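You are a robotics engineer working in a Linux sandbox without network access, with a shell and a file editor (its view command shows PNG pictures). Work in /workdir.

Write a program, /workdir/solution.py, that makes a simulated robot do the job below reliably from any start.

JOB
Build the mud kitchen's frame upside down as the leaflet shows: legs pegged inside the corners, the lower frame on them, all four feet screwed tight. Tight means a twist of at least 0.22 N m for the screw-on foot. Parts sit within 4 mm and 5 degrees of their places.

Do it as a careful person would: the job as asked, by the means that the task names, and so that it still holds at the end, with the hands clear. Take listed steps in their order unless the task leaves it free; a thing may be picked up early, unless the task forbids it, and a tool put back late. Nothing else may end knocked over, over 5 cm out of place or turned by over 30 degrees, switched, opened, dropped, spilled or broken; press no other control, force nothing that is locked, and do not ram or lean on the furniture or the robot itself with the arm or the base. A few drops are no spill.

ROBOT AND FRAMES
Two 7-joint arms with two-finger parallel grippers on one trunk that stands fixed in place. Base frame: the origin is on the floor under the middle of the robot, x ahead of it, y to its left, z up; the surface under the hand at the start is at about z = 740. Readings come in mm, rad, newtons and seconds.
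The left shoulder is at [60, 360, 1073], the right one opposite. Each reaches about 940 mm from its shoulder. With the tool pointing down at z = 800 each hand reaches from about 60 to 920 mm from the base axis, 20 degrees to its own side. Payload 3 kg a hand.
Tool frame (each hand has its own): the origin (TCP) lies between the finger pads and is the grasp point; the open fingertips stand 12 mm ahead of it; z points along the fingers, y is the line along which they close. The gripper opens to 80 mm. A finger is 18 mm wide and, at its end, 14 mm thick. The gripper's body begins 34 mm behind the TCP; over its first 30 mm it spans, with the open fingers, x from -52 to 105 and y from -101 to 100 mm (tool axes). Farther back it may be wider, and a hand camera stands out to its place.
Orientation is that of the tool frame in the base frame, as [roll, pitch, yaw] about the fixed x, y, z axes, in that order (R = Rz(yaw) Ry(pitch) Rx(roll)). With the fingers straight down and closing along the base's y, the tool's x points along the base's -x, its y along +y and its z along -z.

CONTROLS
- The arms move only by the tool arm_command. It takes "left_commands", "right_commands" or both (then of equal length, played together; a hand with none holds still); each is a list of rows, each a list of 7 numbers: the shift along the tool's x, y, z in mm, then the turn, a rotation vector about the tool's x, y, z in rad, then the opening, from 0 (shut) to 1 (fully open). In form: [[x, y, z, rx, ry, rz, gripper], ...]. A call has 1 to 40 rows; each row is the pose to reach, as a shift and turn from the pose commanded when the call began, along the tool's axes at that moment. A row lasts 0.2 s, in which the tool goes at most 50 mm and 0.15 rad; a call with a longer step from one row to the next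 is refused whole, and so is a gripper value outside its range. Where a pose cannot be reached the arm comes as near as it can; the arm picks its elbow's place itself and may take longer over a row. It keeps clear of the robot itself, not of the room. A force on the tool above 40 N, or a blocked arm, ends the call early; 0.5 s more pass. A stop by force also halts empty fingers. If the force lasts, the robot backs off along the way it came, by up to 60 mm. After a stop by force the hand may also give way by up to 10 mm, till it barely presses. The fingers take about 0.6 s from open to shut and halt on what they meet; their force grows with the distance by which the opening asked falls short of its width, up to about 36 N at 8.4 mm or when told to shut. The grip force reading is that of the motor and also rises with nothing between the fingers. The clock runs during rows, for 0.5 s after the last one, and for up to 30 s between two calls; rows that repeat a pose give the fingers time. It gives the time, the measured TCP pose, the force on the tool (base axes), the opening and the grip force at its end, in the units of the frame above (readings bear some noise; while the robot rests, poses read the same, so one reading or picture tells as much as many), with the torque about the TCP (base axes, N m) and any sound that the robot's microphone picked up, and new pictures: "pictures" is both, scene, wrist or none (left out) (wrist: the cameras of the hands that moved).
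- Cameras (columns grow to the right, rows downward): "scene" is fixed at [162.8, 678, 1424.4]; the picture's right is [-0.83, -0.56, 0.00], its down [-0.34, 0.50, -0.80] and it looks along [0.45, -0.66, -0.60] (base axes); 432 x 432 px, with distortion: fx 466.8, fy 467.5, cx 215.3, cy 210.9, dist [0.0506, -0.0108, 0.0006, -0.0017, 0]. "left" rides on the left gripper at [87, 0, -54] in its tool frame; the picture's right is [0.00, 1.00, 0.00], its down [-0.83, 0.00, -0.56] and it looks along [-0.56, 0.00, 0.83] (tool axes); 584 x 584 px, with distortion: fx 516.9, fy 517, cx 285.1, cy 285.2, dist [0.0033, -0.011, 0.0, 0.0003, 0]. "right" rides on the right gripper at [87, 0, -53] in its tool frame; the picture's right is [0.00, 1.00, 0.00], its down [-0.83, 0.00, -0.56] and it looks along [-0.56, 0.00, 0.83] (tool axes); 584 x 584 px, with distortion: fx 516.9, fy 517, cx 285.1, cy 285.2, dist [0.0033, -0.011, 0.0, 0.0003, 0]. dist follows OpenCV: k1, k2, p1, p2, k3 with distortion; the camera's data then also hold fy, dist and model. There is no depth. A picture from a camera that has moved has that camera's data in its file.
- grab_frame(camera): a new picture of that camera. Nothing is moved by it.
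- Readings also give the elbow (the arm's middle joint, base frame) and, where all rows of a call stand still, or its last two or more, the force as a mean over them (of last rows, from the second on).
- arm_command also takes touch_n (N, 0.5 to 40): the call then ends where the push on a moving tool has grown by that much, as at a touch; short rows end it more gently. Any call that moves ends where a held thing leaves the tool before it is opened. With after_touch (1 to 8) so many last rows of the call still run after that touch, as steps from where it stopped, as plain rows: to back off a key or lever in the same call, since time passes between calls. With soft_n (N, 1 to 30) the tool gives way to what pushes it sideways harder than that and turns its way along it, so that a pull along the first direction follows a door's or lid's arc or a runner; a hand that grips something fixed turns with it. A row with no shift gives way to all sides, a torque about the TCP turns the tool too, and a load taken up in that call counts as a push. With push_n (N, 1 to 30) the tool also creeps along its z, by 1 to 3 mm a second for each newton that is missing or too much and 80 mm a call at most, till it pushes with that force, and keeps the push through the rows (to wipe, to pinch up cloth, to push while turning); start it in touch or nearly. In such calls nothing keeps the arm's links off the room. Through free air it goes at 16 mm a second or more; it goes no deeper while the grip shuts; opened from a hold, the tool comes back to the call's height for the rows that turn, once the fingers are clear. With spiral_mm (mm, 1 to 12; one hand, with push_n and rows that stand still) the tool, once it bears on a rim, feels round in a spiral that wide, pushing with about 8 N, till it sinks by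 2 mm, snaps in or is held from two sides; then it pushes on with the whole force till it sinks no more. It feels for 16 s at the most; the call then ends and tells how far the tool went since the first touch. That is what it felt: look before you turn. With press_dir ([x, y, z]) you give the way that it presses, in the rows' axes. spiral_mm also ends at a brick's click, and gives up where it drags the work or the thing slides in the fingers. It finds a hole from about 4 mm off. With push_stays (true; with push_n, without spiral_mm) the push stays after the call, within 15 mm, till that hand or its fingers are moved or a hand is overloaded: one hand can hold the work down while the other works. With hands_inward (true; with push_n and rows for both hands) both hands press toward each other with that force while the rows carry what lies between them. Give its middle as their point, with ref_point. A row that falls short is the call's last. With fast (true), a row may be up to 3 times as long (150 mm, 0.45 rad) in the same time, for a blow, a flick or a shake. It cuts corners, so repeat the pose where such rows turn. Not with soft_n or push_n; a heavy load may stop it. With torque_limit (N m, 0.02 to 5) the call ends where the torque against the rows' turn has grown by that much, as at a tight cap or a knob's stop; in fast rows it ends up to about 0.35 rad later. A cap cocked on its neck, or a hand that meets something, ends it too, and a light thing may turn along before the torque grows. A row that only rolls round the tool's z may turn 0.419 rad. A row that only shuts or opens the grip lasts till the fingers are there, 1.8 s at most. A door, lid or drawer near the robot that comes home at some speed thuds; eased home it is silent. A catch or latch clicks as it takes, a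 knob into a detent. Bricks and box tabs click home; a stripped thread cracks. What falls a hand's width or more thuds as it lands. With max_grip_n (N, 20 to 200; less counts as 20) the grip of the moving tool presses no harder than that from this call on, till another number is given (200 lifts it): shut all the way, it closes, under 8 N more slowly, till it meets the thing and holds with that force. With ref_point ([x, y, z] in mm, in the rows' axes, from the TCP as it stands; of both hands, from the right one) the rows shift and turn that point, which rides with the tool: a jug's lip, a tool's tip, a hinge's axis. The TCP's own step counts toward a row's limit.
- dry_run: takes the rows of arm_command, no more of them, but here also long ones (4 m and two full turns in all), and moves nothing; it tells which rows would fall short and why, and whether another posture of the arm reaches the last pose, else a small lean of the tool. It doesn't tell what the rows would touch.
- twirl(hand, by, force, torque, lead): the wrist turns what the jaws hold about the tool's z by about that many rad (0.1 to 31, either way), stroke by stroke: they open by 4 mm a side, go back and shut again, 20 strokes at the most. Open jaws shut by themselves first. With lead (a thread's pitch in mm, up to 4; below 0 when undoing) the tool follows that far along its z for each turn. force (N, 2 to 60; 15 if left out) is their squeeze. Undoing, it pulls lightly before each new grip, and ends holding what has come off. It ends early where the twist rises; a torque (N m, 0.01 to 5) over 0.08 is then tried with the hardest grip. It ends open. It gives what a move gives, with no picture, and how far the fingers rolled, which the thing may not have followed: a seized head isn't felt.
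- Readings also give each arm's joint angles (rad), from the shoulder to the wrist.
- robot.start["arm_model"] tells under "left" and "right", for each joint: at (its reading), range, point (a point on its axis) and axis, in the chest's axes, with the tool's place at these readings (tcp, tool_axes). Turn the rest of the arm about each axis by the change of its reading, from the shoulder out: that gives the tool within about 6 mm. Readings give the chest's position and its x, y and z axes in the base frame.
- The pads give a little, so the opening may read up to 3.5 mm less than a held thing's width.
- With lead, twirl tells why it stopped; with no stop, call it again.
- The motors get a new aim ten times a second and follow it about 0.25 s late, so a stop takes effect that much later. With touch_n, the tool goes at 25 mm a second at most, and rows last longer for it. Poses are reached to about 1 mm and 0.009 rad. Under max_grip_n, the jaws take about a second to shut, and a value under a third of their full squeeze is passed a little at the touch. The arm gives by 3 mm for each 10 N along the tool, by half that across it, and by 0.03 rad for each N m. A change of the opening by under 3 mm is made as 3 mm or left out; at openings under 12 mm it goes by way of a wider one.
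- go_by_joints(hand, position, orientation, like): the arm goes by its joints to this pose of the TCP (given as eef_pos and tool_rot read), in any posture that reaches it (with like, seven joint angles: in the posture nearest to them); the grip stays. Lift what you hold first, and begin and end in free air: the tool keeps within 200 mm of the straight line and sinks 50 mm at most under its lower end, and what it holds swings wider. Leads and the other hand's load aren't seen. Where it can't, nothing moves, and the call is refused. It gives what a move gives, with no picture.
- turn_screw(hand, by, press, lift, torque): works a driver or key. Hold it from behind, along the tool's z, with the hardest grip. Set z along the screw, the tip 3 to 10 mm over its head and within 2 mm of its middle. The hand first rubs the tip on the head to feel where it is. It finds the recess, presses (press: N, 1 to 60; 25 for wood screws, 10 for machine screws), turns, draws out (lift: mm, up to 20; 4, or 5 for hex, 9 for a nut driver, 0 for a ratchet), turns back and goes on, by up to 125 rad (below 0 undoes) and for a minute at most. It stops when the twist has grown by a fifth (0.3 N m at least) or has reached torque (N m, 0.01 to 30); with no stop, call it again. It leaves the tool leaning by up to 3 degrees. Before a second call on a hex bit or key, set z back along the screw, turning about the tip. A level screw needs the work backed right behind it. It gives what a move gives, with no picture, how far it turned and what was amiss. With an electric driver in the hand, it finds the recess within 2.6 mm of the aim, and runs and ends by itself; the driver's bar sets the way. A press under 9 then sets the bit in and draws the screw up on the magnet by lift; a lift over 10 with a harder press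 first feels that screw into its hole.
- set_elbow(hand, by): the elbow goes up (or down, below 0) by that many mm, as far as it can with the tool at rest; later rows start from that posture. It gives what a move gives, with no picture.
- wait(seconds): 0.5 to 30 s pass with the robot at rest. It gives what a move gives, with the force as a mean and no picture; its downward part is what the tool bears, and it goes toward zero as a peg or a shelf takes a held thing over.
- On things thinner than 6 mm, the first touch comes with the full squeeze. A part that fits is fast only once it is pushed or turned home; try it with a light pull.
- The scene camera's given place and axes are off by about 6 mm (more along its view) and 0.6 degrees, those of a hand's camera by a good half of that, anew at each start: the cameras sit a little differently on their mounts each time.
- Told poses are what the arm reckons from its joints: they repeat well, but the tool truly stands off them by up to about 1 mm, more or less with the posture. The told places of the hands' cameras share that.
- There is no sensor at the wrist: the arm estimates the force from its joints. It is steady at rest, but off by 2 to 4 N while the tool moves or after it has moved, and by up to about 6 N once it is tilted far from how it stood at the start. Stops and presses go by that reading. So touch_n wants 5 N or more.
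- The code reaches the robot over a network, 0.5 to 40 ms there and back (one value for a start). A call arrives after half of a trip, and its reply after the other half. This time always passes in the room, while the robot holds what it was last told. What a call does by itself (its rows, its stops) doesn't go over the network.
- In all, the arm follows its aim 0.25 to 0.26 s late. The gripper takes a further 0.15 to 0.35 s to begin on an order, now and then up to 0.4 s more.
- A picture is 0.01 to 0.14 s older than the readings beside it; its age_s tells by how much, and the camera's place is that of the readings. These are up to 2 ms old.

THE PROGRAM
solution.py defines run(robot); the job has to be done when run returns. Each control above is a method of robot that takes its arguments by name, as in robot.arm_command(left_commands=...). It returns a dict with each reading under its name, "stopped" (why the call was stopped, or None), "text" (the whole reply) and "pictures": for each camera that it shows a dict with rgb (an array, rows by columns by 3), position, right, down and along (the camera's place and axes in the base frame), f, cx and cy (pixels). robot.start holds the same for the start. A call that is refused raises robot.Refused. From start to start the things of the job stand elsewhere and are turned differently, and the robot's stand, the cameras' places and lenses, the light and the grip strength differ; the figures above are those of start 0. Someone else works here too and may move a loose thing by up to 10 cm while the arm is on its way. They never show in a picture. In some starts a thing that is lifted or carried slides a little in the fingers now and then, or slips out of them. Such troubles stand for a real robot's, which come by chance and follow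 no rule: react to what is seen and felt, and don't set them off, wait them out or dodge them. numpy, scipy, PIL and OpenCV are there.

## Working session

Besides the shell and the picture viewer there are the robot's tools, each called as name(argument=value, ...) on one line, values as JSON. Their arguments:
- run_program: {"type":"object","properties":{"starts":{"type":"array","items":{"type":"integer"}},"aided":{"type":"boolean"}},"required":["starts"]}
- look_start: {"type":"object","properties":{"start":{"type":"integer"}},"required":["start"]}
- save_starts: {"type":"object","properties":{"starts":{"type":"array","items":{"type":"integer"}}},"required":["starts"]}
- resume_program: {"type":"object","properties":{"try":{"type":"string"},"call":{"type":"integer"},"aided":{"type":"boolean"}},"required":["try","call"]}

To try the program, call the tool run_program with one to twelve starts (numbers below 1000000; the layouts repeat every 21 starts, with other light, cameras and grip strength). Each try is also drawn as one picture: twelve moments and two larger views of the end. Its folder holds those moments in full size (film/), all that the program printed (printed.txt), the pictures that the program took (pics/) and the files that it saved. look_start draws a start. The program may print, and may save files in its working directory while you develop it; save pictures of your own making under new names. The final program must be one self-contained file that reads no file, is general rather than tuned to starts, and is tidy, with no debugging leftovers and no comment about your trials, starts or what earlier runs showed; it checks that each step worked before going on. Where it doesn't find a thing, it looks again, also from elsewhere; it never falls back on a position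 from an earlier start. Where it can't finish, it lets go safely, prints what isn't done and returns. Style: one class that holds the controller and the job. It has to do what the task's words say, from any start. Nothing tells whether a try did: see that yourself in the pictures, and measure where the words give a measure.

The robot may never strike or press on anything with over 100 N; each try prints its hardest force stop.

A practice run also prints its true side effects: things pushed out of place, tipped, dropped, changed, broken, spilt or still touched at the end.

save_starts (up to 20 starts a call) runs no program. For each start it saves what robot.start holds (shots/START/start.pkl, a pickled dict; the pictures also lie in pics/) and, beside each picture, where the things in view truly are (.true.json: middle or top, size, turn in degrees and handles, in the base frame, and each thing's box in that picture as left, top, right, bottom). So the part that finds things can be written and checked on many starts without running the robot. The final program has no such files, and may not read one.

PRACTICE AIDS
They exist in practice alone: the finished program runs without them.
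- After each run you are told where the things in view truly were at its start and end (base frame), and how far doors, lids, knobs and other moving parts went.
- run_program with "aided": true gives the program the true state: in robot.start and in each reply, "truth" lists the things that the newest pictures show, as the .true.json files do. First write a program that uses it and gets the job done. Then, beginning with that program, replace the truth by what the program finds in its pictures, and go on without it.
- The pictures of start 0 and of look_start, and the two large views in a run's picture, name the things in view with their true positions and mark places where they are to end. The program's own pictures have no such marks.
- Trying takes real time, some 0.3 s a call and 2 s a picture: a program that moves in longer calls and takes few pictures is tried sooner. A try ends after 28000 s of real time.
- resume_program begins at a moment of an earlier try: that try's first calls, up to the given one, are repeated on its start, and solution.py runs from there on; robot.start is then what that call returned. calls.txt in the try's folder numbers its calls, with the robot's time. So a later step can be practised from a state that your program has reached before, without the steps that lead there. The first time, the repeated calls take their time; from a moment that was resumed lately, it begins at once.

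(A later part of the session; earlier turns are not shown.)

View /workdir/tmp/m_scene0.png

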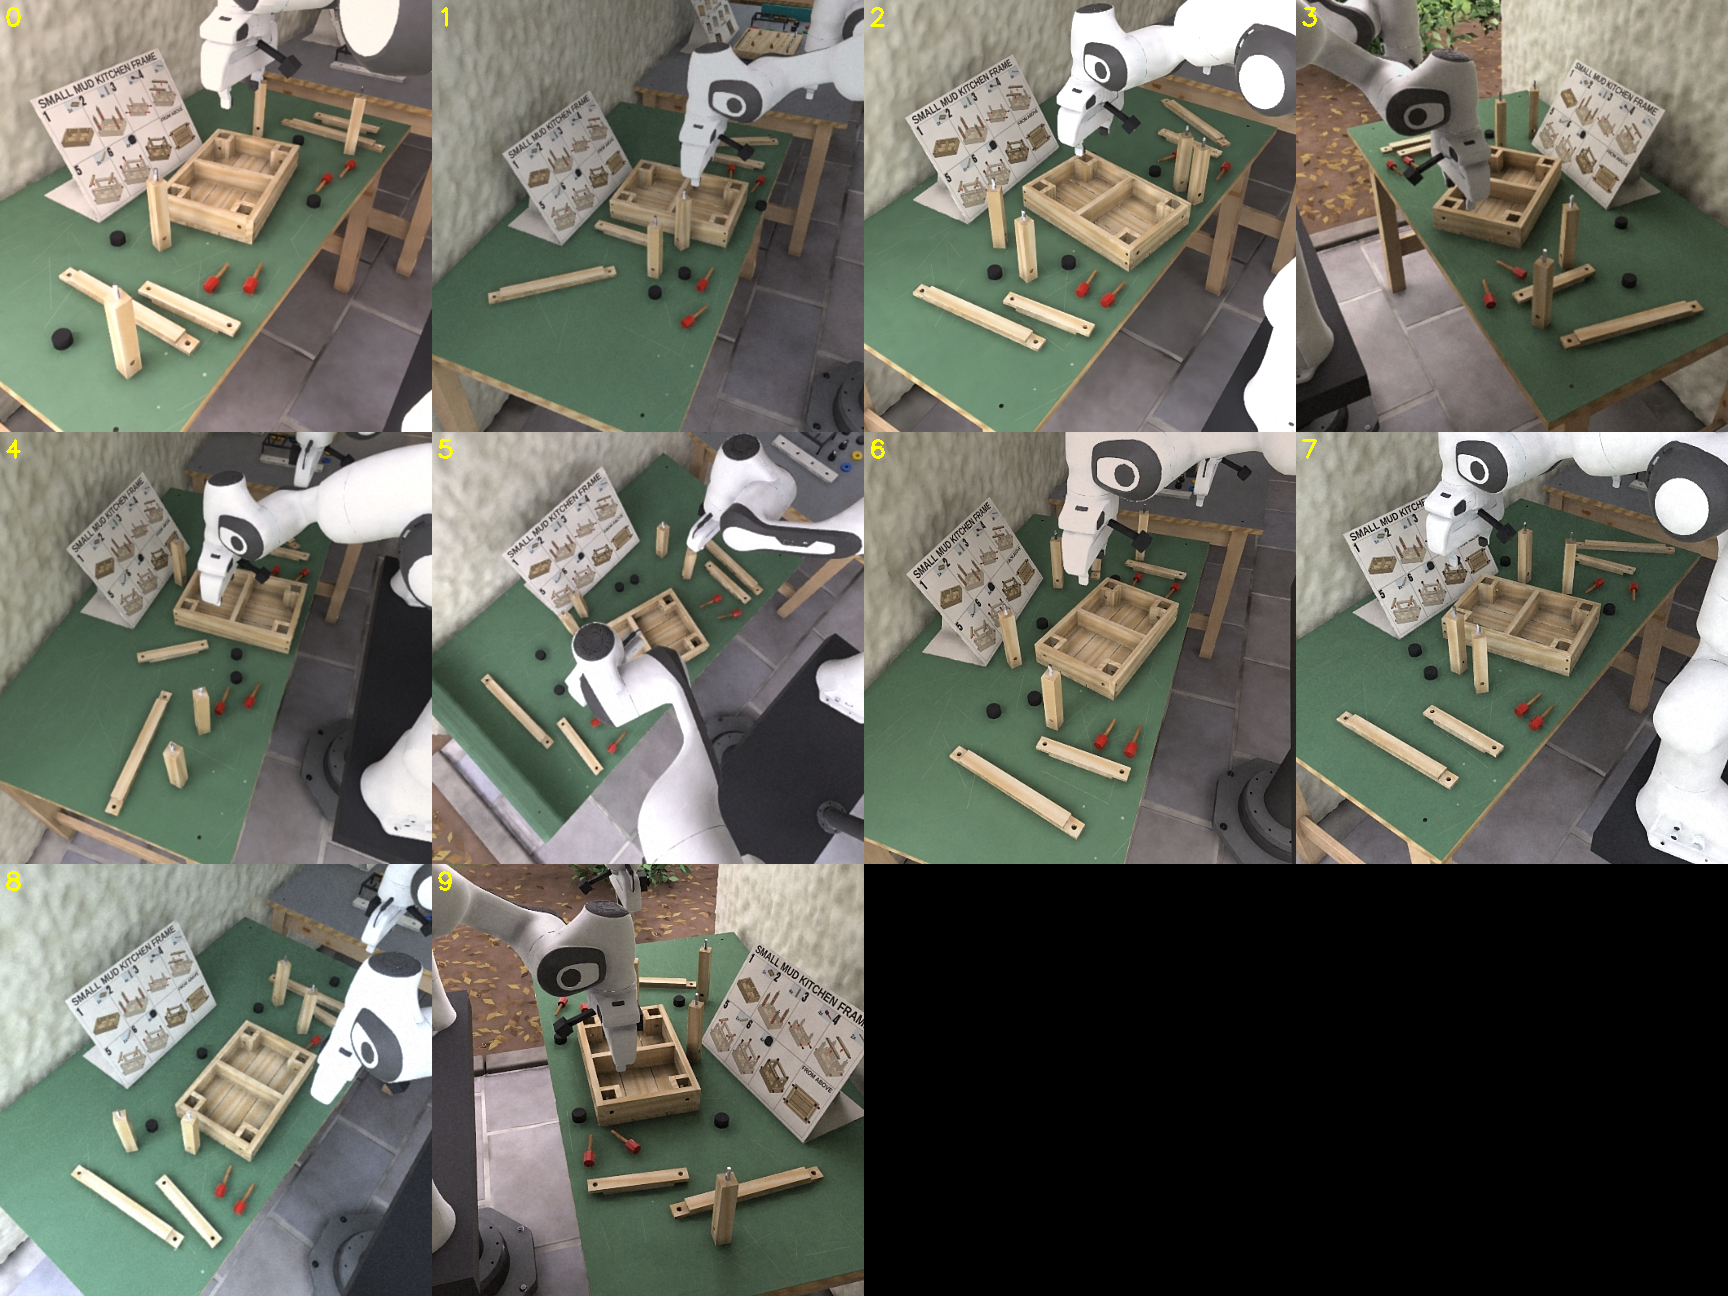

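View /workdir/tmp/m_left0.png

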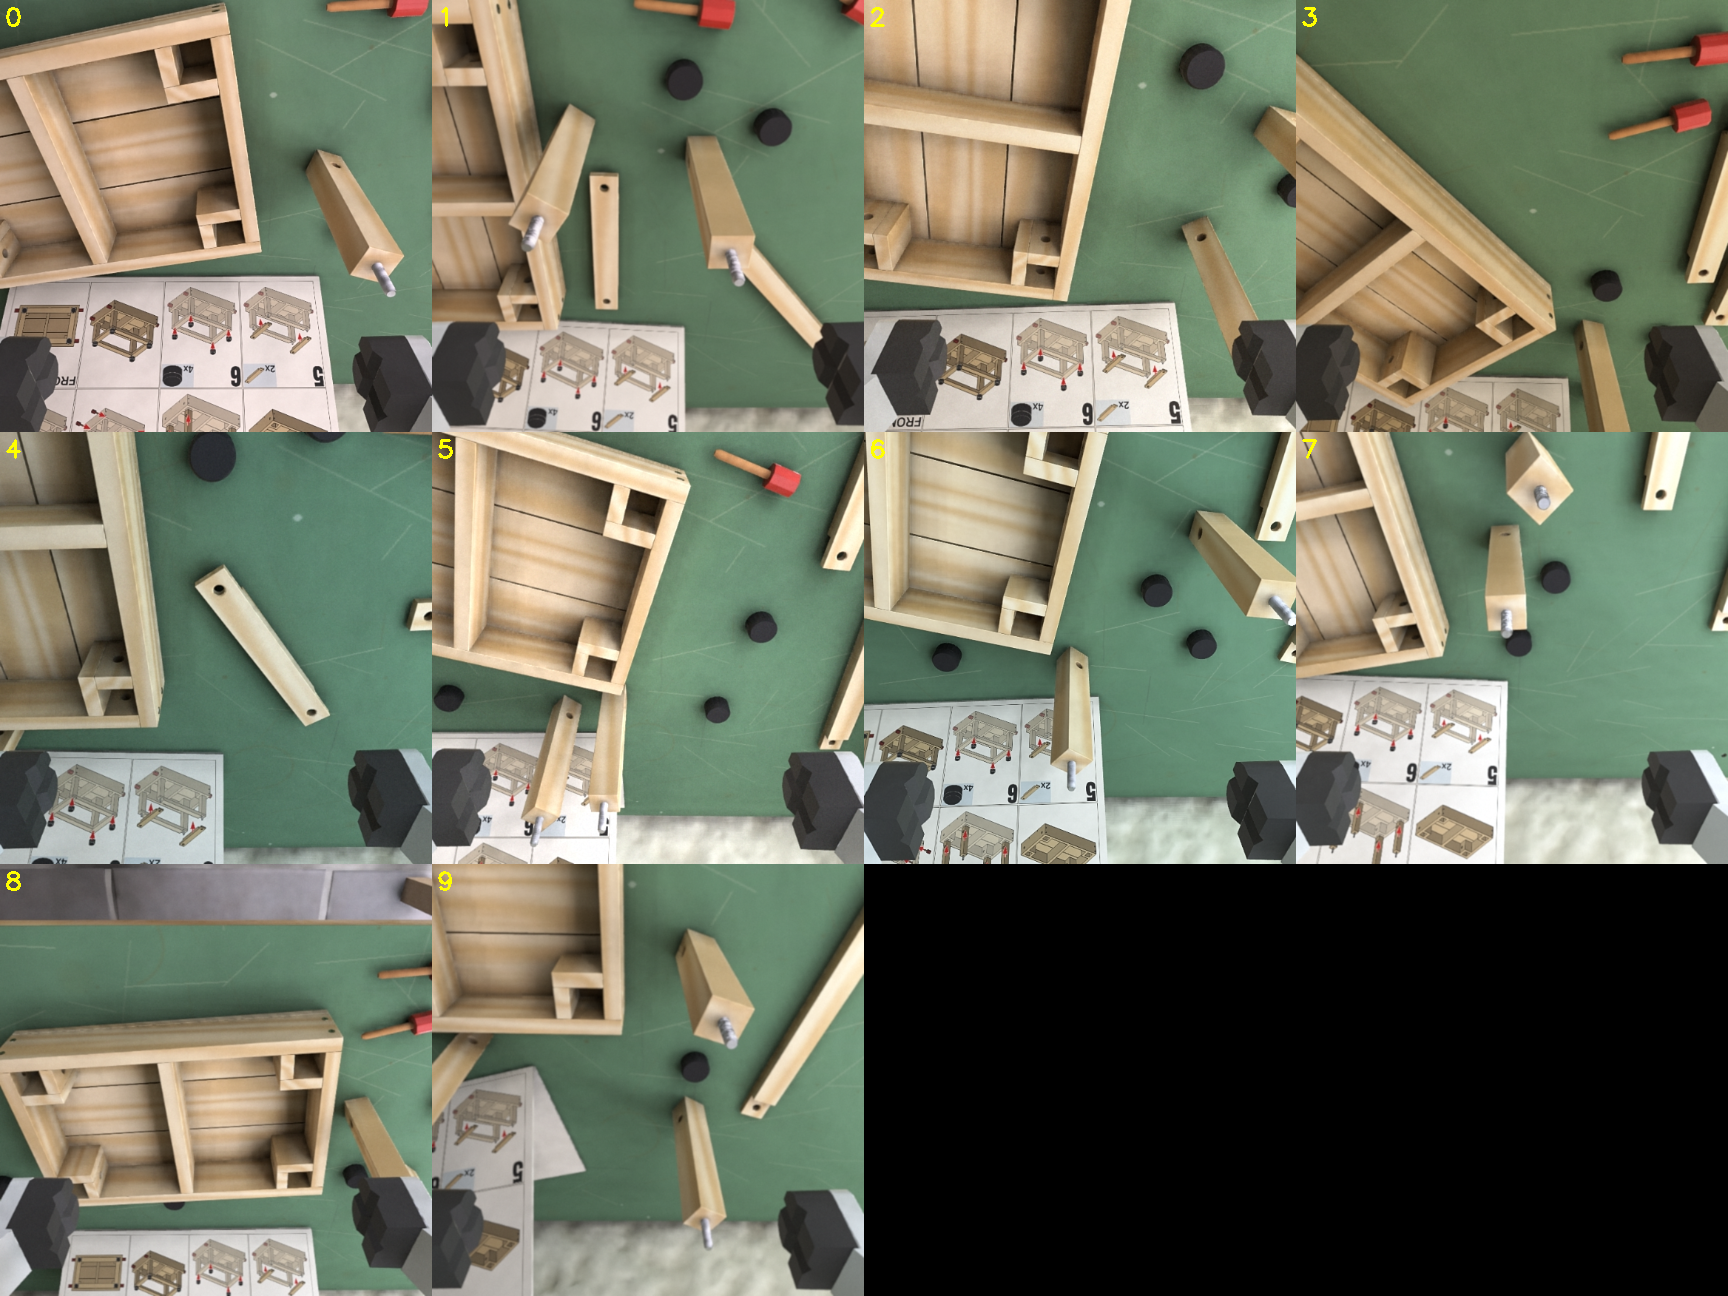

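```bash
cd /workdir; cat > base.py <<'E'
import numpy as np, cv2, pickle, time
from scipy.spatial.transform import Rotation as Rot
def Rz(a): return Rot.from_rotvec([0,0,a]).as_matrix()
def Ry(a): return Rot.from_rotvec([0,a,0]).as_matrix()
def Rx(a): return Rot.from_rotvec([a,0,0]).as_matrix()
DOWN=np.diag([-1.,1,-1])
D=np.radians
class B:
    def __init__(s,robot):
        s.r=robot; s.last=robot.start; s.grip={h:min(1,robot.start[h+'_grip_width']/80) for h in('left','right')}; s.n=0; s.log=[]
    def pose(s,h):
        return np.array(s.last[h+'_eef_pos'],float),Rot.from_euler('xyz',s.last[h+'_tool_rot']).as_matrix()
    def rows(s,h,p,R,step=45,rstep=.14,g=None):
        p0,R0=s.pose(h)
        if g is not None: s.grip[h]=g
        d=R0.T@(np.array(p,float)-p0); w=Rot.from_matrix(R0.T@R).as_rotvec()
        n=int(max(1,np.ceil(np.linalg.norm(d)/step),np.ceil(np.linalg.norm(w)/rstep)))
        return [[*map(float,d*(i+1)/n),*map(float,w*(i+1)/n),s.grip[h]] for i in range(n)]
    def move(s,h,p,R,step=45,rstep=.14,g=None,hold=0,**k):
        rows=s.rows(h,p,R,step,rstep,g); rows+= [rows[-1]]*hold
        t=time.time()
        s.last=s.r.arm_command(**{h+'_commands':rows},**k)
        q,Q=s.pose(h)
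        print('move',h,np.round(p,1),'err',np.round(q-p,1),np.round(Rot.from_matrix(Q@R.T).as_rotvec(),3),'F',s.last[h+'_contact_force'],'w',s.last[h+'_grip_width'],'stop',s.last['stopped'],'clk',s.last['clock'],'rt %.1f'%(time.time()-t))
        return s.last
    def snap(s,cam,name=None):
        r=s.r.grab_frame(camera=cam)
        pic=r['pictures'][cam]
        rec={'cam':cam,'pic':pic,'name':name,'read':{k:v for k,v in s.last.items() if k not in('pictures','text')},'truth':r.get('truth')}
        s.log.append(rec); pickle.dump(s.log,open('log.pkl','wb'))
        return r
def look_pose(target,dist,R):
    """TCP pose such that the camera looks at target from dist"""
    along=R@np.array([-.5618,0,.8273]); c=np.array(target,float)-dist*along
    return c-R@np.array([87,0,-54.]),R
E
cat > ex1.py <<'E'
def run(robot):
    b=B(robot)
    r=b.snap('right'); print(r['text']); print(r.keys())
    b.move('left',[560,250,1100],DOWN)
    # leaflet
    for y in(-260,-100):
        b.move('right',*look_pose([990,y,870],330,Ry(D(-25))@DOWN)); b.snap('right')
    b.move('right',[600,-200,1080],DOWN)
    # frame from above
    b.move('right',*look_pose([685,-171,800],380,Ry(D(30))@DOWN)); b.snap('right')
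    b.move('right',*look_pose([640,-330,800],200,Ry(D(30))@DOWN)); b.snap('right')
    b.move('right',[480,-380,1080],DOWN)
    b.move('right',*look_pose([480,-360,750],200,Ry(D(30))@DOWN)); b.snap('right')
    b.move('right',[480,-380,1080],DOWN)
    b.move('left',*look_pose([650,10,775],330,Rz(D(-80))@Ry(D(-10))@DOWN)); b.snap('left')
    b.move('left',[560,250,1100],DOWN)
    b.move('left',*look_pose([697,98,850],300,Ry(D(-25))@DOWN)); b.snap('left')
    b.move('left',[560,250,1100],DOWN)
    b.move('left',*look_pose([600,240,750],330,Rz(D(-70))@DOWN)); b.snap('left')
    print(b.last['text'])
    print(robot.dry_run(left_commands=[[0,0,900,0,0,0,1]]))
E
cat base.py ex1.py > solution.py
```

```text
(no output)
```

run_program(starts=[0], aided=true)

```text
start 0: the program ran to its end; ended at 31 s after 24 calls; force stops 0; side effects: none; picture: runs/003_start0/film.png
truly, at the start (base frame, mm): upturned top frame middle [685.0, -171.0, 773.0], turned -80.0 degrees; pine leg middle [697.0, 98.0, 839.0], turned -18.0 degrees; red locking peg middle [474.0, 74.0, 751.0], turned -4.0 degrees; pine leg middle [781.0, -468.0, 839.0], turned -64.0 degrees; red locking peg middle [475.0, -414.0, 751.0], turned -15.0 degrees; pine leg middle [510.0, -527.0, 839.0], turned -164.0 degrees; red locking peg middle [499.0, -314.0, 751.0], turned -13.0 degrees; pine leg middle [545.0, 367.0, 839.0], turned -10.0 degrees; red locking peg middle [536.0, 115.0, 751.0], turned -11.0 degrees; long lower rail middle [639.0, 277.0, 749.0], turned 0.0 degrees; short lower rail middle [536.0, 217.0, 749.0], turned -176.0 degrees; long lower rail middle [594.0, -588.0, 749.0], turned 0.0 degrees; short lower rail middle [582.0, -675.0, 749.0], turned 2.0 degrees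; screw-on foot middle [784.0, 143.0, 750.0], turned -59.0 degrees; screw-on foot middle [655.0, -490.0, 750.0], turned 143.0 degrees; screw-on foot middle [486.0, -231.0, 750.0], turned -150.0 degrees
truly, at the end (base frame, mm): upturned top frame middle [685.0, -171.0, 773.0], turned -80.0 degrees; pine leg middle [697.0, 98.0, 839.0], turned -18.0 degrees; red locking peg middle [474.0, 74.0, 751.0], turned -4.0 degrees; pine leg middle [781.0, -468.0, 839.0], turned -64.0 degrees; red locking peg middle [475.0, -414.0, 751.0], turned -15.0 degrees; pine leg middle [510.0, -527.0, 839.0], turned -164.0 degrees; red locking peg middle [499.0, -314.0, 751.0], turned -13.0 degrees; pine leg middle [545.0, 367.0, 839.0], turned -10.0 degrees; red locking peg middle [536.0, 115.0, 751.0], turned -11.0 degrees; long lower rail middle [639.0, 277.0, 749.0], turned 0.0 degrees; short lower rail middle [536.0, 217.0, 749.0], turned -176.0 degrees; long lower rail middle [594.0, -588.0, 749.0], turned 0.0 degrees; short lower rail middle [582.0, -675.0, 749.0], turned 2.0 degrees; screw-on foot middle [784.0, 143.0, 750.0], turned -59.0 degrees; screw-on foot middle [655.0, -490.0, 750.0], turned 143.0 degrees; screw-on foot middle [486.0, -231.0, 750.0], turned -150.0 degrees
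hand would fall short': 'row 1 (row 1: joint 2 at its end (1 is at the shoulder); short by 292.0 mm and 0.0 rad; no clear posture reaches the last pose from here)', 'truth': [{'name': 'upturned top frame', 'centre': [685.0, -171.0, 773.0], 'size': [360.0, 240.0, 66.0], 'yaw': -80.0, 'tilt': 0, 'foot_top_z': [740.0, 806.0]}, {'name': 'pine leg', 'centre': [697.0, 98.0, 839.0], 'size': [30.0, 30.0, 199.0], 'yaw': -18.0, 'tilt': 0, 'foot_top_z': [740.0, 939.0]}, {'name': 'red locking peg', 'centre': [474.0, 74.0, 751.0], 'size': [22.0, 22.0, 83.0], 'yaw': -4.0, 'tilt': 90, 'foot_top_z': [740.0, 762.0]}, {'name': 'pine leg', 'centre': [781.0, -468.0, 839.0], 'size': [30.0, 30.0, 199.0], 'yaw': -64.0, 'tilt': 0, 'foot_top_z': [740.0, 939.0]}, {'name': 'red locking peg', 'centre': [475.0, -414.0, 751.0], 'size': [22.0, 22.0, 83.0], 'yaw': -15.0, 'tilt': 90, 'foot_top_z': [740.0, 762.0]}, {'name': 'pine leg', 'centre': [510.0, -527.0, 839.0], 'size': [30.0, 30.0, 199.0], 'yaw': -164.0, 'tilt': 0, 'foot_top_z': [740.0, 939.0]}, {'name': 'red locking peg', 'centre': [499.0, -314.0, 751.0], 'size': [22.0, 22.0, 83.0], 'yaw': -13.0, 'tilt': 90, 'foot_top_z': [740.0, 762.0]}, {'name': 'pine leg', 'centre': [545.0, 367.0, 839.0], 'size': [30.0, 30.0, 199.0], 'yaw': -10.0, 'tilt': 0, 'foot_top_z': [740.0, 939.0]}, {'name': 'red locking peg', 'centre': [536.0, 115.0, 751.0], 'size': [22.0, 22.0, 83.0], 'yaw': -11.0, 'tilt': 90, 'foot_top_z': [740.0, 762.0]}, {'name': 'long lower rail', 'centre': [639.0, 277.0, 749.0], 'size': [327.0, 30.0, 18.0], 'yaw': 0.0, 'tilt': 0, 'foot_top_z': [740.0, 758.0]}, {'name': 'short lower rail', 'centre': [536.0, 217.0, 749.0], 'size': [207.0, 30.0, 18.0], 'yaw': -176.0, 'tilt': 0, 'foot_top_z': [740.0, 758.0]}, {'name': 'long lower rail', 'centre': [594.0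, -588.0, 749.0], 'size': [327.0, 30.0, 18.0], 'yaw': 0.0, 'tilt': 0, 'foot_top_z': [740.0, 758.0]}, {'name': 'short lower rail', 'centre': [582.0, -675.0, 749.0], 'size': [207.0, 30.0, 18.0], 'yaw': 2.0, 'tilt': 0, 'foot_top_z': [740.0, 758.0]}, {'name': 'screw-on foot', 'centre': [784.0, 143.0, 750.0], 'size': [34.0, 34.0, 21.0], 'yaw': -59.0, 'tilt': 0, 'foot_top_z': [740.0, 761.0]}, {'name': 'screw-on foot', 'centre': [655.0, -490.0, 750.0], 'size': [34.0, 34.0, 21.0], 'yaw': 143.0, 'tilt': 0, 'foot_top_z': [740.0, 761.0]}, {'name': 'screw-on foot', 'centre': [486.0, -231.0, 750.0], 'size': [34.0, 34.0, 21.0], 'yaw': -150.0, 'tilt': 0, 'foot_top_z': [740.0, 761.0]}], 'pictures': {}}
```

```bash
cd /workdir; ls -R runs/003_start0 | head -80; cut -c1-300 runs/003_start0/printed.txt; cat runs/003_start0/calls.txt
```

```text
runs/003_start0:
calls.txt
film
film.png
log.pkl
pics
printed.txt
solution.py

runs/003_start0/film:
00_0s.png
01_5s.png
02_5s.png
03_12s.png
04_12s.png
05_18s.png
06_18s.png
07_23s.png
08_23s.png
09_29s.png
10_29s.png
11_31s.png

runs/003_start0/pics:
000_left.json
000_left.png
000_right.json
000_right.png
000_scene.json
000_scene.png
001_right.json
001_right.png
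005_right.json
005_right.png
007_right.json
007_right.png
011_right.json
011_right.png
013_right.json
013_right.png
017_right.json
017_right.png
021_left.json
021_left.png
024_left.json
024_left.png
028_left.json
028_left.png
taken
dict_keys(['stopped', 'text', 'taken', 'truth', 'pictures'])
move left [ 560  250 1100] err [0.  0.  0.5] [-0.004  0.    -0.002] F [0.5, -0.9, 0.4] w 80.1 stop None clk 2.0 rt 0.8
move right [ 808.3 -260.  1026.9] err [-0.1 -0.8  0.8] [-0.    -0.004 -0.002] F [0.9, 2.1, 0.7] w 80.1 stop None clk 5.0 rt 1.3
move right [ 808.3 -100.  1026.9] err [ 0.1  0.1 -0.9] [0.003 0.001 0.005] F [-0.2, 0.3, 1.7] w 80.1 stop None clk 7.3 rt 1.0
move right [ 600 -200 1080] err [0.1 1.9 1. ] [-0.002  0.003  0.001] F [0.5, 0.4, -0.9] w 80.1 stop None clk 9.8 rt 1.1
move right [ 705.6 -171.  1088.7] err [-7.5 -1.7 -0.5] [-0.001 -0.044 -0.005] F [-0.2, -0.8, -0.8] w 80.1 stop None clk 11.7 rt 0.9
move right [ 673.8 -330.   909.2] err [-1.  -0.9  1. ] [0.001 0.003 0.001] F [-0.1, -0.2, 0.1] w 80.1 stop None clk 13.6 rt 0.8
move right [ 480 -380 1080] err [-0.5  0.6  0.2] [-0.004  0.    -0.001] F [0.4, 0.6, -0.3] w 80.1 stop None clk 15.4 rt 0.8
move right [ 513.8 -360.   859.2] err [ 0.  -0.9 -0. ] [0.    0.005 0.   ] F [-0.5, 0.3, -0.5] w 80.1 stop None clk 17.7 rt 0.9
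move right [ 480 -380 1080] err [-0.1  1.5 -0.6] [-0.004 -0.003  0.004] F [0.3, -0.2, -0.7] w 80.1 stop None clk 20.0 rt 0.9
move left [626.6 142.9 973.6] err [-0.2 -0.1  0.5] [ 0.001 -0.003 -0.007] F [-1.8, 0.6, 1.0] w 80.1 stop None clk 22.7 rt 1.1
move left [ 560  250 1100] err [-0.1 -0.1 -1. ] [0.002 0.007 0.009] F [0.5, 0.0, 0.9] w 80.1 stop None clk 25.4 rt 1.1
move left [541.   98.  991.5] err [ 0.1 -1.1  1.1] [-0.    -0.005 -0.002] F [0.8, -1.3, -1.0] w 80.1 stop None clk 27.1 rt 0.7
move left [ 560  250 1100] err [-0.4  1.2 -0.4] [-0.007 -0.002 -0.002] F [-0.6, -0.2, 0.5] w 80.1 stop None clk 28.7 rt 0.7
move left [566.3 332.5 969. ] err [0.3 0.2 0.8] [ 0.003  0.005 -0.001] F [-0.2, -0.2, 0.5] w 80.1 stop None clk 31.0 rt 1.1
clock: 31.0
left_eef_pos: [566.6, 332.7, 969.8]
left_tool_rot: [-3.138, -0.004, 1.919]
left_contact_force: [-0.2, -0.2, 0.5]
left_ft_torque: [0.1, 0.13, -0.06]
left_grip_width: 80.1
left_finger_force: 0.1
left_joint angles: [0.185, 0.019, -0.131, 2.328, 0.002, 0.798, -1.169]
left_elbow: [148.1, 354.0, 1386.9]
right_eef_pos: [479.7, -378.8, 1079.1]
right_tool_rot: [-3.138, 0.003, -3.138]
right_contact_force: [-0.2, -0.5, 0.0]
right_ft_torque: [0.06, -0.06, -0.02]
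right_grip_width: 80.1
right_finger_force: 0.0
right_joint angles: [-0.044, -0.394, -0.002, 2.463, -0.003, 1.07, -0.045]
right_elbow: [14.8, -358.1, 1396.1]
left joints allow a turn about the tool's z of: [2.443, -3.142]
chest position: [-0.3, -0.1, 1073.0]
chest axes: [[1.0, 0.0, 0.0002], [0.0, 1.0, 0.0001], [-0.0002, -0.0001, 1.0]]
{'stopped': None, 'text': 'left hand would fall short: row 1 (row 1: joint 2 at its end (1 is at the shoulder); short by 292.0 mm and 0.0 rad; no clear posture reaches the last pose from here)', 'left hand would fall short': 'row 1 (row 1: joint 2 at its end (1 is at the shoulder); short by 292.0 mm
1 0.1 s grab_frame
2 2.0 s arm_command
3 5.0 s arm_command
4 5.0 s grab_frame
5 7.3 s arm_command
6 7.3 s grab_frame
7 9.8 s arm_command
8 11.7 s arm_command
9 11.7 s grab_frame
10 13.6 s arm_command
11 13.6 s grab_frame
12 15.4 s arm_command
13 17.7 s arm_command
14 17.7 s grab_frame
15 20.0 s arm_command
16 22.7 s arm_command
17 22.7 s grab_frame
18 25.4 s arm_command
19 27.1 s arm_command
20 27.1 s grab_frame
21 28.7 s arm_command
22 31.0 s arm_command
23 31.0 s grab_frame
24 31.0 s dry_run
```

View /workdir/runs/003_start0/film.png

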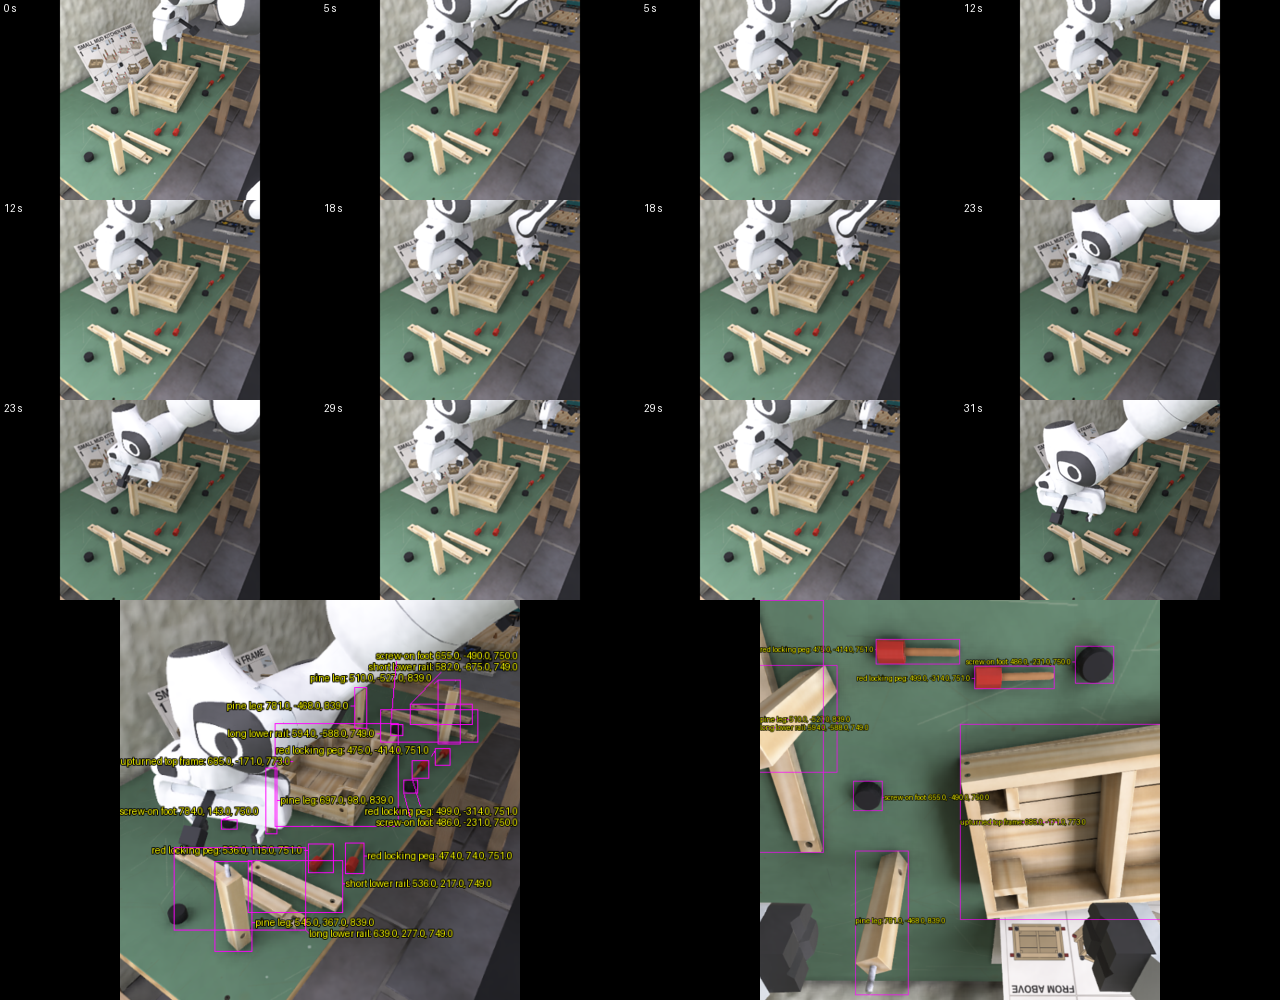

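```bash
cd /workdir; python3 -c "
import cv2,numpy as np
p='runs/003_start0/pics/'
a=[cv2.resize(cv2.imread(p+n)[::-1,::-1],None,fx=1.5,fy=1.5,interpolation=cv2.INTER_CUBIC) for n in ['007_right.png','005_right.png']]
cv2.imwrite('tmp/a.png',np.hstack(a))
a=[cv2.imread(p+n) for n in ['011_right.png','013_right.png','017_right.png','021_left.png','024_left.png','028_left.png']]
cv2.imwrite('tmp/b.png',np.vstack([np.hstack(a[:3]),np.hstack(a[3:])]))
"
```

```text
(no output)
```

View /workdir/tmp/a.png

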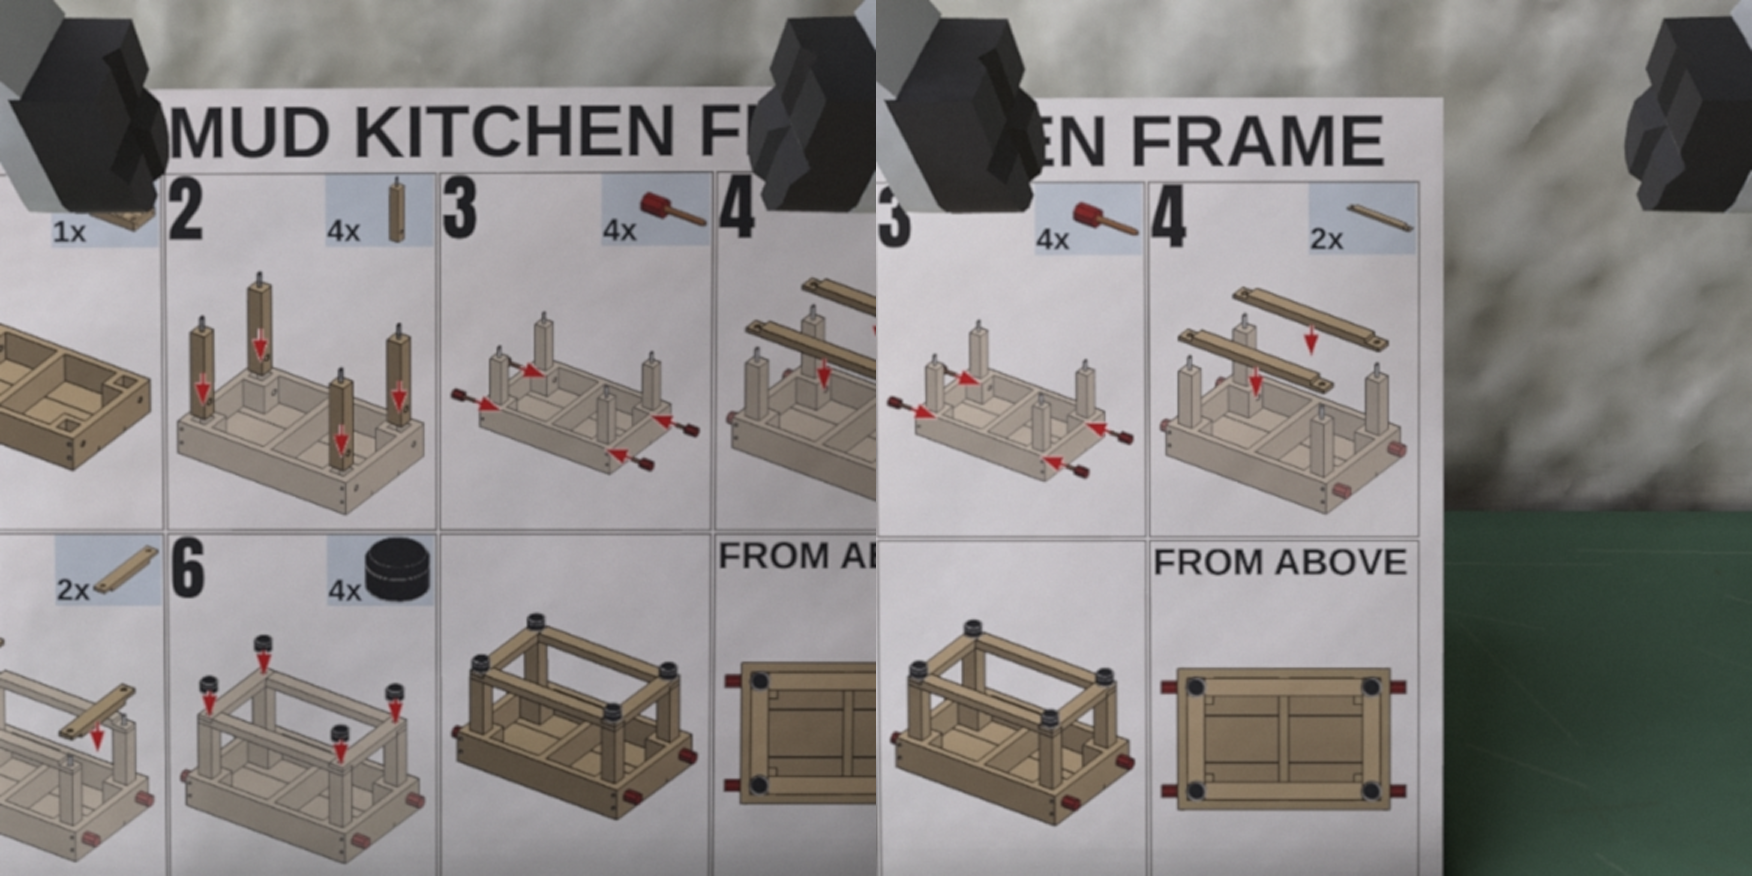

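View /workdir/tmp/b.png

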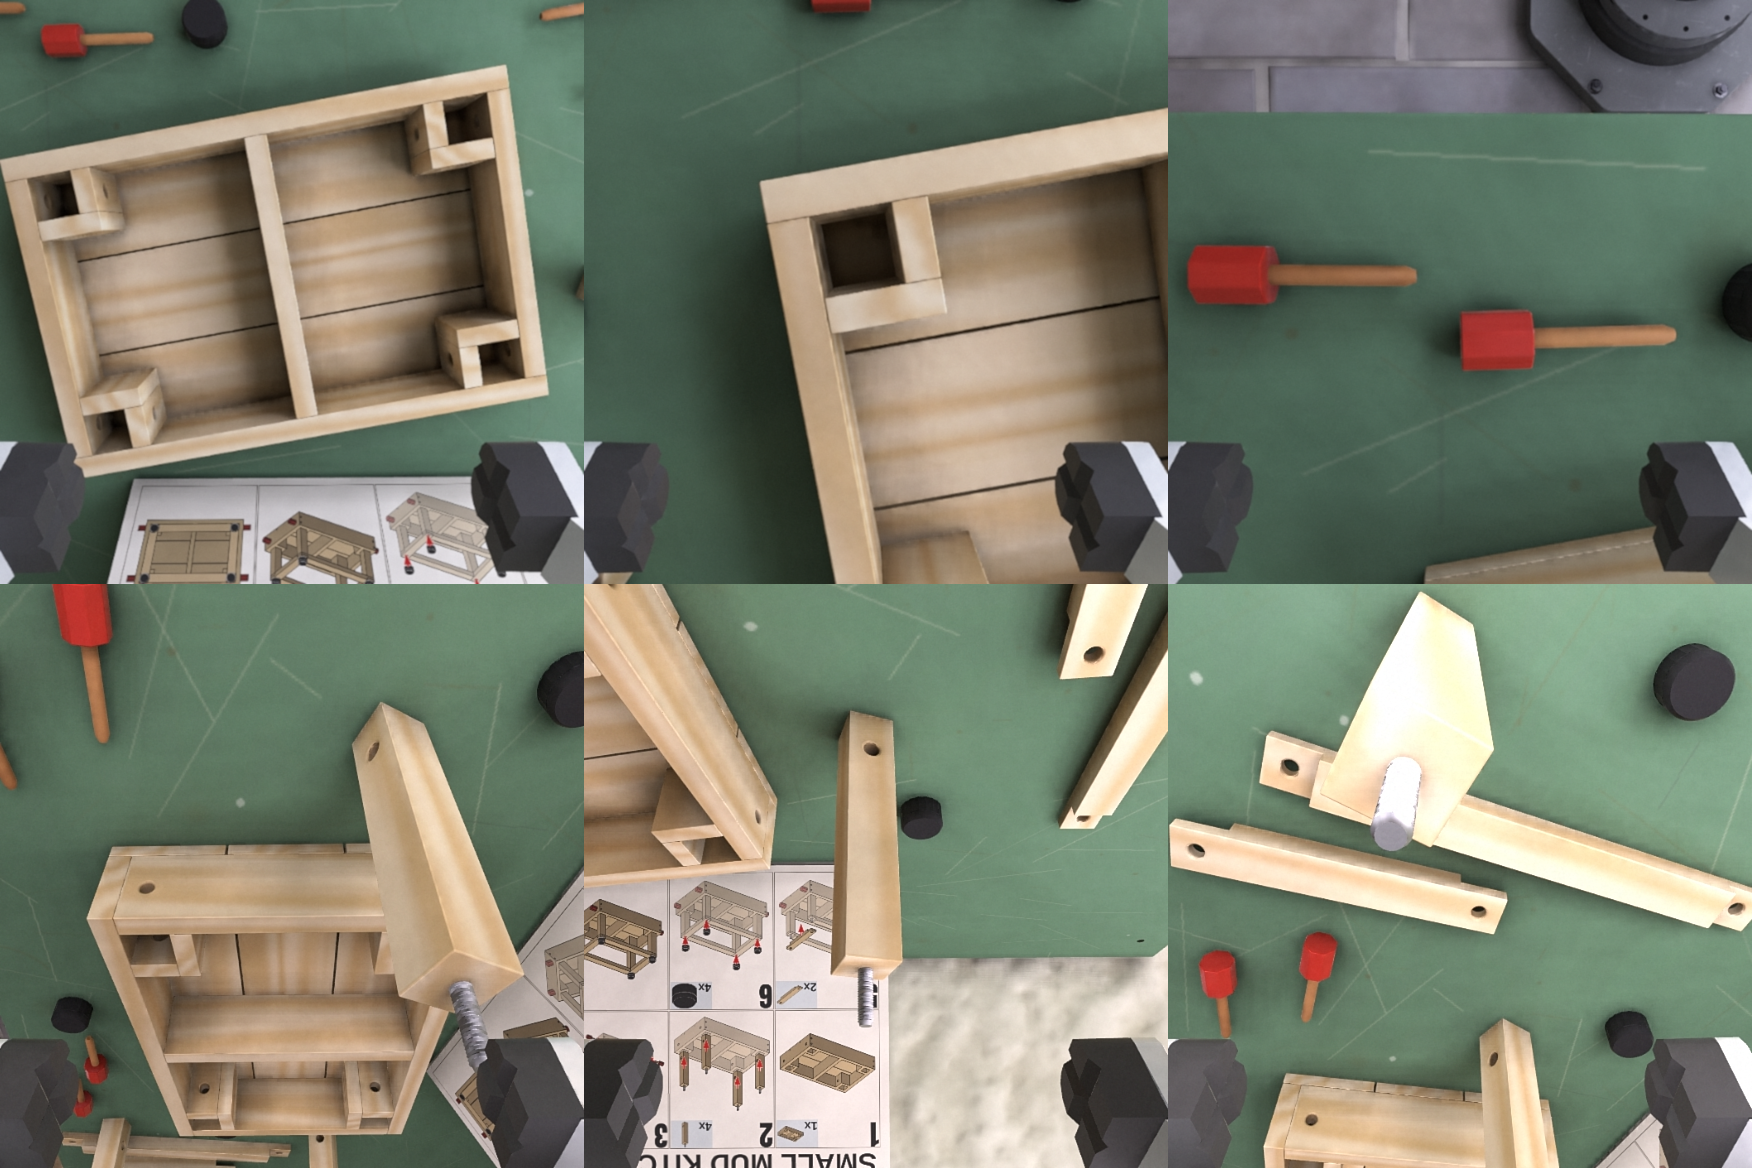

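```bash
cd /workdir; cat > tmp/k.py <<'E'
import pickle,numpy as np
from scipy.spatial.transform import Rotation as Rot
np.set_printoptions(precision=3,suppress=True,linewidth=150)
for s in (0,1,5):
  d=pickle.load(open(f'shots/{s}/start.pkl','rb'))
  for h in('left','right'):
    m=d['arm_model'][h]
    P=np.array(m['point']);A=np.array(m['axis']);A/=np.linalg.norm(A,axis=1)[:,None];t=np.array(m['tcp']);T=np.array(m['tool_axes']).T
    for i in range(6,-1,-1):
        R=Rot.from_rotvec(-m['at'][i]*A[i]).as_matrix()
        P[i+1:]=(P[i+1:]-P[i])@R.T+P[i];A[i+1:]=A[i+1:]@R.T;t=R@(t-P[i])+P[i];T=R@T
    if s==0: print(h);print(np.c_[P,A]);print(t);print(T)
    else: print(h,t,P[5])
for s in range(20):
  d=pickle.load(open(f'shots/{s}/start.pkl','rb'))
  o=[]
  for h in('left','right'):
    p=d['pictures'][h];R=Rot.from_euler('xyz',d[h+'_tool_rot']).as_matrix()
    o+=[R.T@(p['position']-d[h+'_eef_pos']),R.T@p['along'],p['f'],p['cx'],p['dist'][:2]]
  print(s,*o,d['pictures']['scene']['f'])
E
python3 tmp/k.py
```

```text
left
[[ 60.    360.      0.      0.      0.     -1.   ]
 [ 60.    360.      0.     -0.      1.      0.   ]
 [ 59.973 359.991 316.041   0.     -0.     -1.   ]
 [142.456 359.973 315.986  -0.      1.     -0.   ]
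 [ 59.942 360.01  700.063   0.     -0.     -1.   ]
 [ 59.942 360.01  700.063  -0.      1.     -0.   ]
 [-28.065 360.023 807.011   0.     -0.     -1.   ]]
[-28.013 360.097 907.011]
[[ 1. -0. -0.]
 [ 0.  1.  0.]
 [ 0. -0.  1.]]
right
[[  60.    -360.       0.       0.       0.       1.   ]
 [  60.    -360.       0.      -0.       1.       0.   ]
 [  60.018 -360.009  316.001   -0.      -0.       1.   ]
 [ 142.454 -360.025  316.039   -0.       1.      -0.   ]
 [  60.003 -360.041  700.081    0.       0.       1.   ]
 [  60.003 -360.041  700.081   -0.       1.       0.   ]
 [ -27.987 -360.083  807.004    0.      -0.       1.   ]]
[ -27.974 -360.011  907.004]
[[ 1. -0.  0.]
 [ 0.  1. -0.]
 [-0.  0.  1.]]
left [-27.972 360.003 907.071] [ 60.    359.994 700.024]
right [ -28.139 -359.952  906.943] [  59.956 -360.051  699.984]
left [-28.103 360.028 907.069] [ 59.822 360.031 700.057]
right [ -28.088 -360.07   907.004] [  59.906 -359.996  700.02 ]
0 [ 86.701  -0.917 -54.001] [-0.562  0.     0.827] 516.9 285.1 [ 0.003 -0.011] [ 85.906   0.88  -52.828] [-0.563  0.001  0.826] 516.9 285.1 [ 0.003 -0.011] 466.8
1 [ 86.4     0.227 -53.7  ] [-0.561  0.001  0.828] 516.9 285.1 [ 0.003 -0.011] [ 87.505  -0.504 -52.625] [-0.562 -0.001  0.827] 516.9 285.1 [ 0.003 -0.011] 507.7
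2 [ 86.6     0.627 -53.7  ] [-0.562  0.     0.827] 516.9 285.1 [ 0.003 -0.011] [ 87.699  -0.471 -52.9  ] [-0.561  0.001  0.828] 516.9 285.1 [ 0.003 -0.011] 583.0
3 [ 86.699   0.653 -53.501] [-0.563 -0.     0.826] 516.9 285.1 [ 0.003 -0.011] [ 87.704  -0.916 -52.899] [-0.563 -0.001  0.827] 516.9 285.1 [ 0.003 -0.011] 549.7
4 [ 87.001   0.493 -53.8  ] [-0.563 -0.001  0.827] 516.9 285.1 [ 0.003 -0.011] [ 86.4    -0.714 -53.1  ] [-0.563 -0.001  0.827] 516.9 285.1 [ 0.003 -0.011] 400.9
5 [ 86.7    -0.767 -53.6  ] [-0.563  0.     0.826] 516.9 285.1 [ 0.003 -0.011] [ 86.606   0.88  -52.726] [-0.564 -0.     0.826] 516.9 285.1 [ 0.003 -0.011] 342.0
6 [ 86.1    -0.257 -54.   ] [-0.562 -0.     0.828] 516.9 285.1 [ 0.003 -0.011] [ 87.406   0.717 -52.826] [-0.562  0.001  0.827] 516.9 285.1 [ 0.003 -0.011] 416.6
7 [ 87.4    -0.226 -53.9  ] [-0.563 -0.002  0.827] 516.9 285.1 [ 0.003 -0.011] [ 85.4     0.005 -52.7  ] [-0.563 -0.001  0.827] 516.9 285.1 [ 0.003 -0.011] 543.0
8 [ 86.1     0.083 -54.   ] [-0.563 -0.001  0.827] 516.9 285.1 [ 0.003 -0.011] [ 87.101   0.883 -53.1  ] [-0.562  0.001  0.827] 516.9 285.1 [ 0.003 -0.011] 399.3
9 [ 86.901   0.54  -53.9  ] [-0.56   0.001  0.828] 516.9 285.1 [ 0.003 -0.011] [ 86.6    -0.727 -52.6  ] [-0.561 -0.     0.828] 516.9 285.1 [ 0.003 -0.011] 583.0
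10 [ 86.2    -0.127 -53.7  ] [-0.563  0.     0.827] 516.9 285.1 [ 0.003 -0.011] [ 87.404   0.586 -53.097] [-0.562  0.001  0.827] 516.9 285.1 [ 0.003 -0.011] 409.4
11 [ 87.1    -0.467 -53.7  ] [-0.563  0.     0.827] 516.9 285.1 [ 0.003 -0.011] [ 85.5     0.071 -52.9  ] [-0.563 -0.001  0.826] 516.9 285.1 [ 0.003 -0.011] 583.0
12 [ 86.8    -0.473 -53.8  ] [-0.562  0.001  0.827] 516.9 285.1 [ 0.003 -0.011] [ 85.6     0.372 -52.9  ] [-0.561 -0.001  0.828] 516.9 285.1 [ 0.003 -0.011] 455.9
13 [ 86.3    -0.227 -53.6  ] [-0.563 -0.002  0.827] 516.9 285.1 [ 0.003 -0.011] [ 86.701   1.217 -52.901] [-0.563 -0.001  0.827] 516.9 285.1 [ 0.003 -0.011] 377.2
14 [ 87.1     0.086 -53.5  ] [-0.562  0.001  0.827] 516.9 285.1 [ 0.003 -0.011] [ 85.799  -0.715 -52.9  ] [-0.562  0.001  0.827] 516.9 285.1 [ 0.003 -0.011] 583.0
15 [ 86.699  -0.983 -53.699] [-0.562  0.001  0.827] 516.9 285.1 [ 0.003 -0.011] [ 85.794   0.582 -52.971] [-0.562 -0.001  0.827] 516.9 285.1 [ 0.003 -0.011] 583.0
16 [ 85.2    -0.113 -52.1  ] [-0.562 -0.     0.827] 516.9 285.1 [ 0.003 -0.011] [ 87.      0.264 -53.1  ] [-0.562 -0.     0.827] 516.9 285.1 [ 0.003 -0.011] 404.4
17 [ 87.099  -0.725 -53.899] [-0.563  0.001  0.827] 516.9 285.1 [ 0.003 -0.011] [ 85.7    -0.167 -52.9  ] [-0.562  0.001  0.827] 516.9 285.1 [ 0.003 -0.011] 431.9
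18 [ 87.4   -0.07 -53.9 ] [-0.561 -0.001  0.828] 516.9 285.1 [ 0.003 -0.011] [ 85.595  -0.171 -52.771] [-0.561 -0.001  0.828] 516.9 285.1 [ 0.003 -0.011] 583.0
19 [ 86.5    -0.267 -53.6  ] [-0.562 -0.001  0.827] 516.9 285.1 [ 0.003 -0.011] [ 86.853   0.47  -52.913] [-0.562 -0.002  0.827] 516.9 285.1 [ 0.003 -0.011] 521.0
```

```bash
cd /workdir; cat > tmp/k.py <<'E'
import pickle,numpy as np
from scipy.spatial.transform import Rotation as Rot
np.set_printoptions(precision=4,suppress=True,linewidth=150)
L=pickle.load(open('runs/003_start0/log.pkl','rb'))
for r in L:
    h=r['cam'];p=r['pic'];d=r['read'];R=Rot.from_euler('xyz',d[h+'_tool_rot']).as_matrix()
    print(h,d[h+'_eef_pos'],R.T@(p['position']-d[h+'_eef_pos']),R.T@p['along'],R.T@p['right'],p['age_s'])
E
python3 tmp/k.py
```

```text
right [423.3, -375.8, 1068.8] [ 86.0061   0.7803 -52.7276] [-0.563   0.0005  0.8265] [ 0.0008  1.     -0.0002] 0.114
right [808.2, -260.8, 1027.7] [ 86.5045   0.9184 -52.4409] [-0.5624  0.0007  0.8269] [ 0.0004  1.     -0.0007] 0.097
right [808.4, -99.9, 1026.0] [ 86.2856   1.0495 -52.5528] [-0.5612 -0.0005  0.8277] [-0.0006  1.      0.0002] 0.106
right [698.1, -172.7, 1088.2] [ 85.4551   0.7821 -53.2574] [-0.5625  0.0007  0.8268] [0.0015 1.     0.0001] 0.113
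right [672.8, -330.9, 910.2] [ 85.2972   1.0596 -53.3356] [-0.5622  0.0009  0.827 ] [ 0.0004  1.     -0.0007] 0.093
right [513.8, -360.9, 859.2] [ 85.6637   0.9408 -53.0142] [-0.5626  0.0003  0.8268] [ 0.      1.     -0.0004] 0.093
left [626.4, 142.8, 974.1] [ 85.9796  -0.29   -53.1896] [-0.5626  0.0015  0.8268] [ 0.0016  1.     -0.0008] 0.106
left [541.1, 96.9, 992.6] [ 86.6985  -0.7832 -53.6383] [-0.5631  0.0003  0.8264] [-0.0007  1.     -0.001 ] 0.116
left [566.6, 332.7, 969.8] [ 85.9845  -0.5494 -53.7549] [-0.5623  0.0008  0.827 ] [ 0.0004  1.0001 -0.0008] 0.093
```

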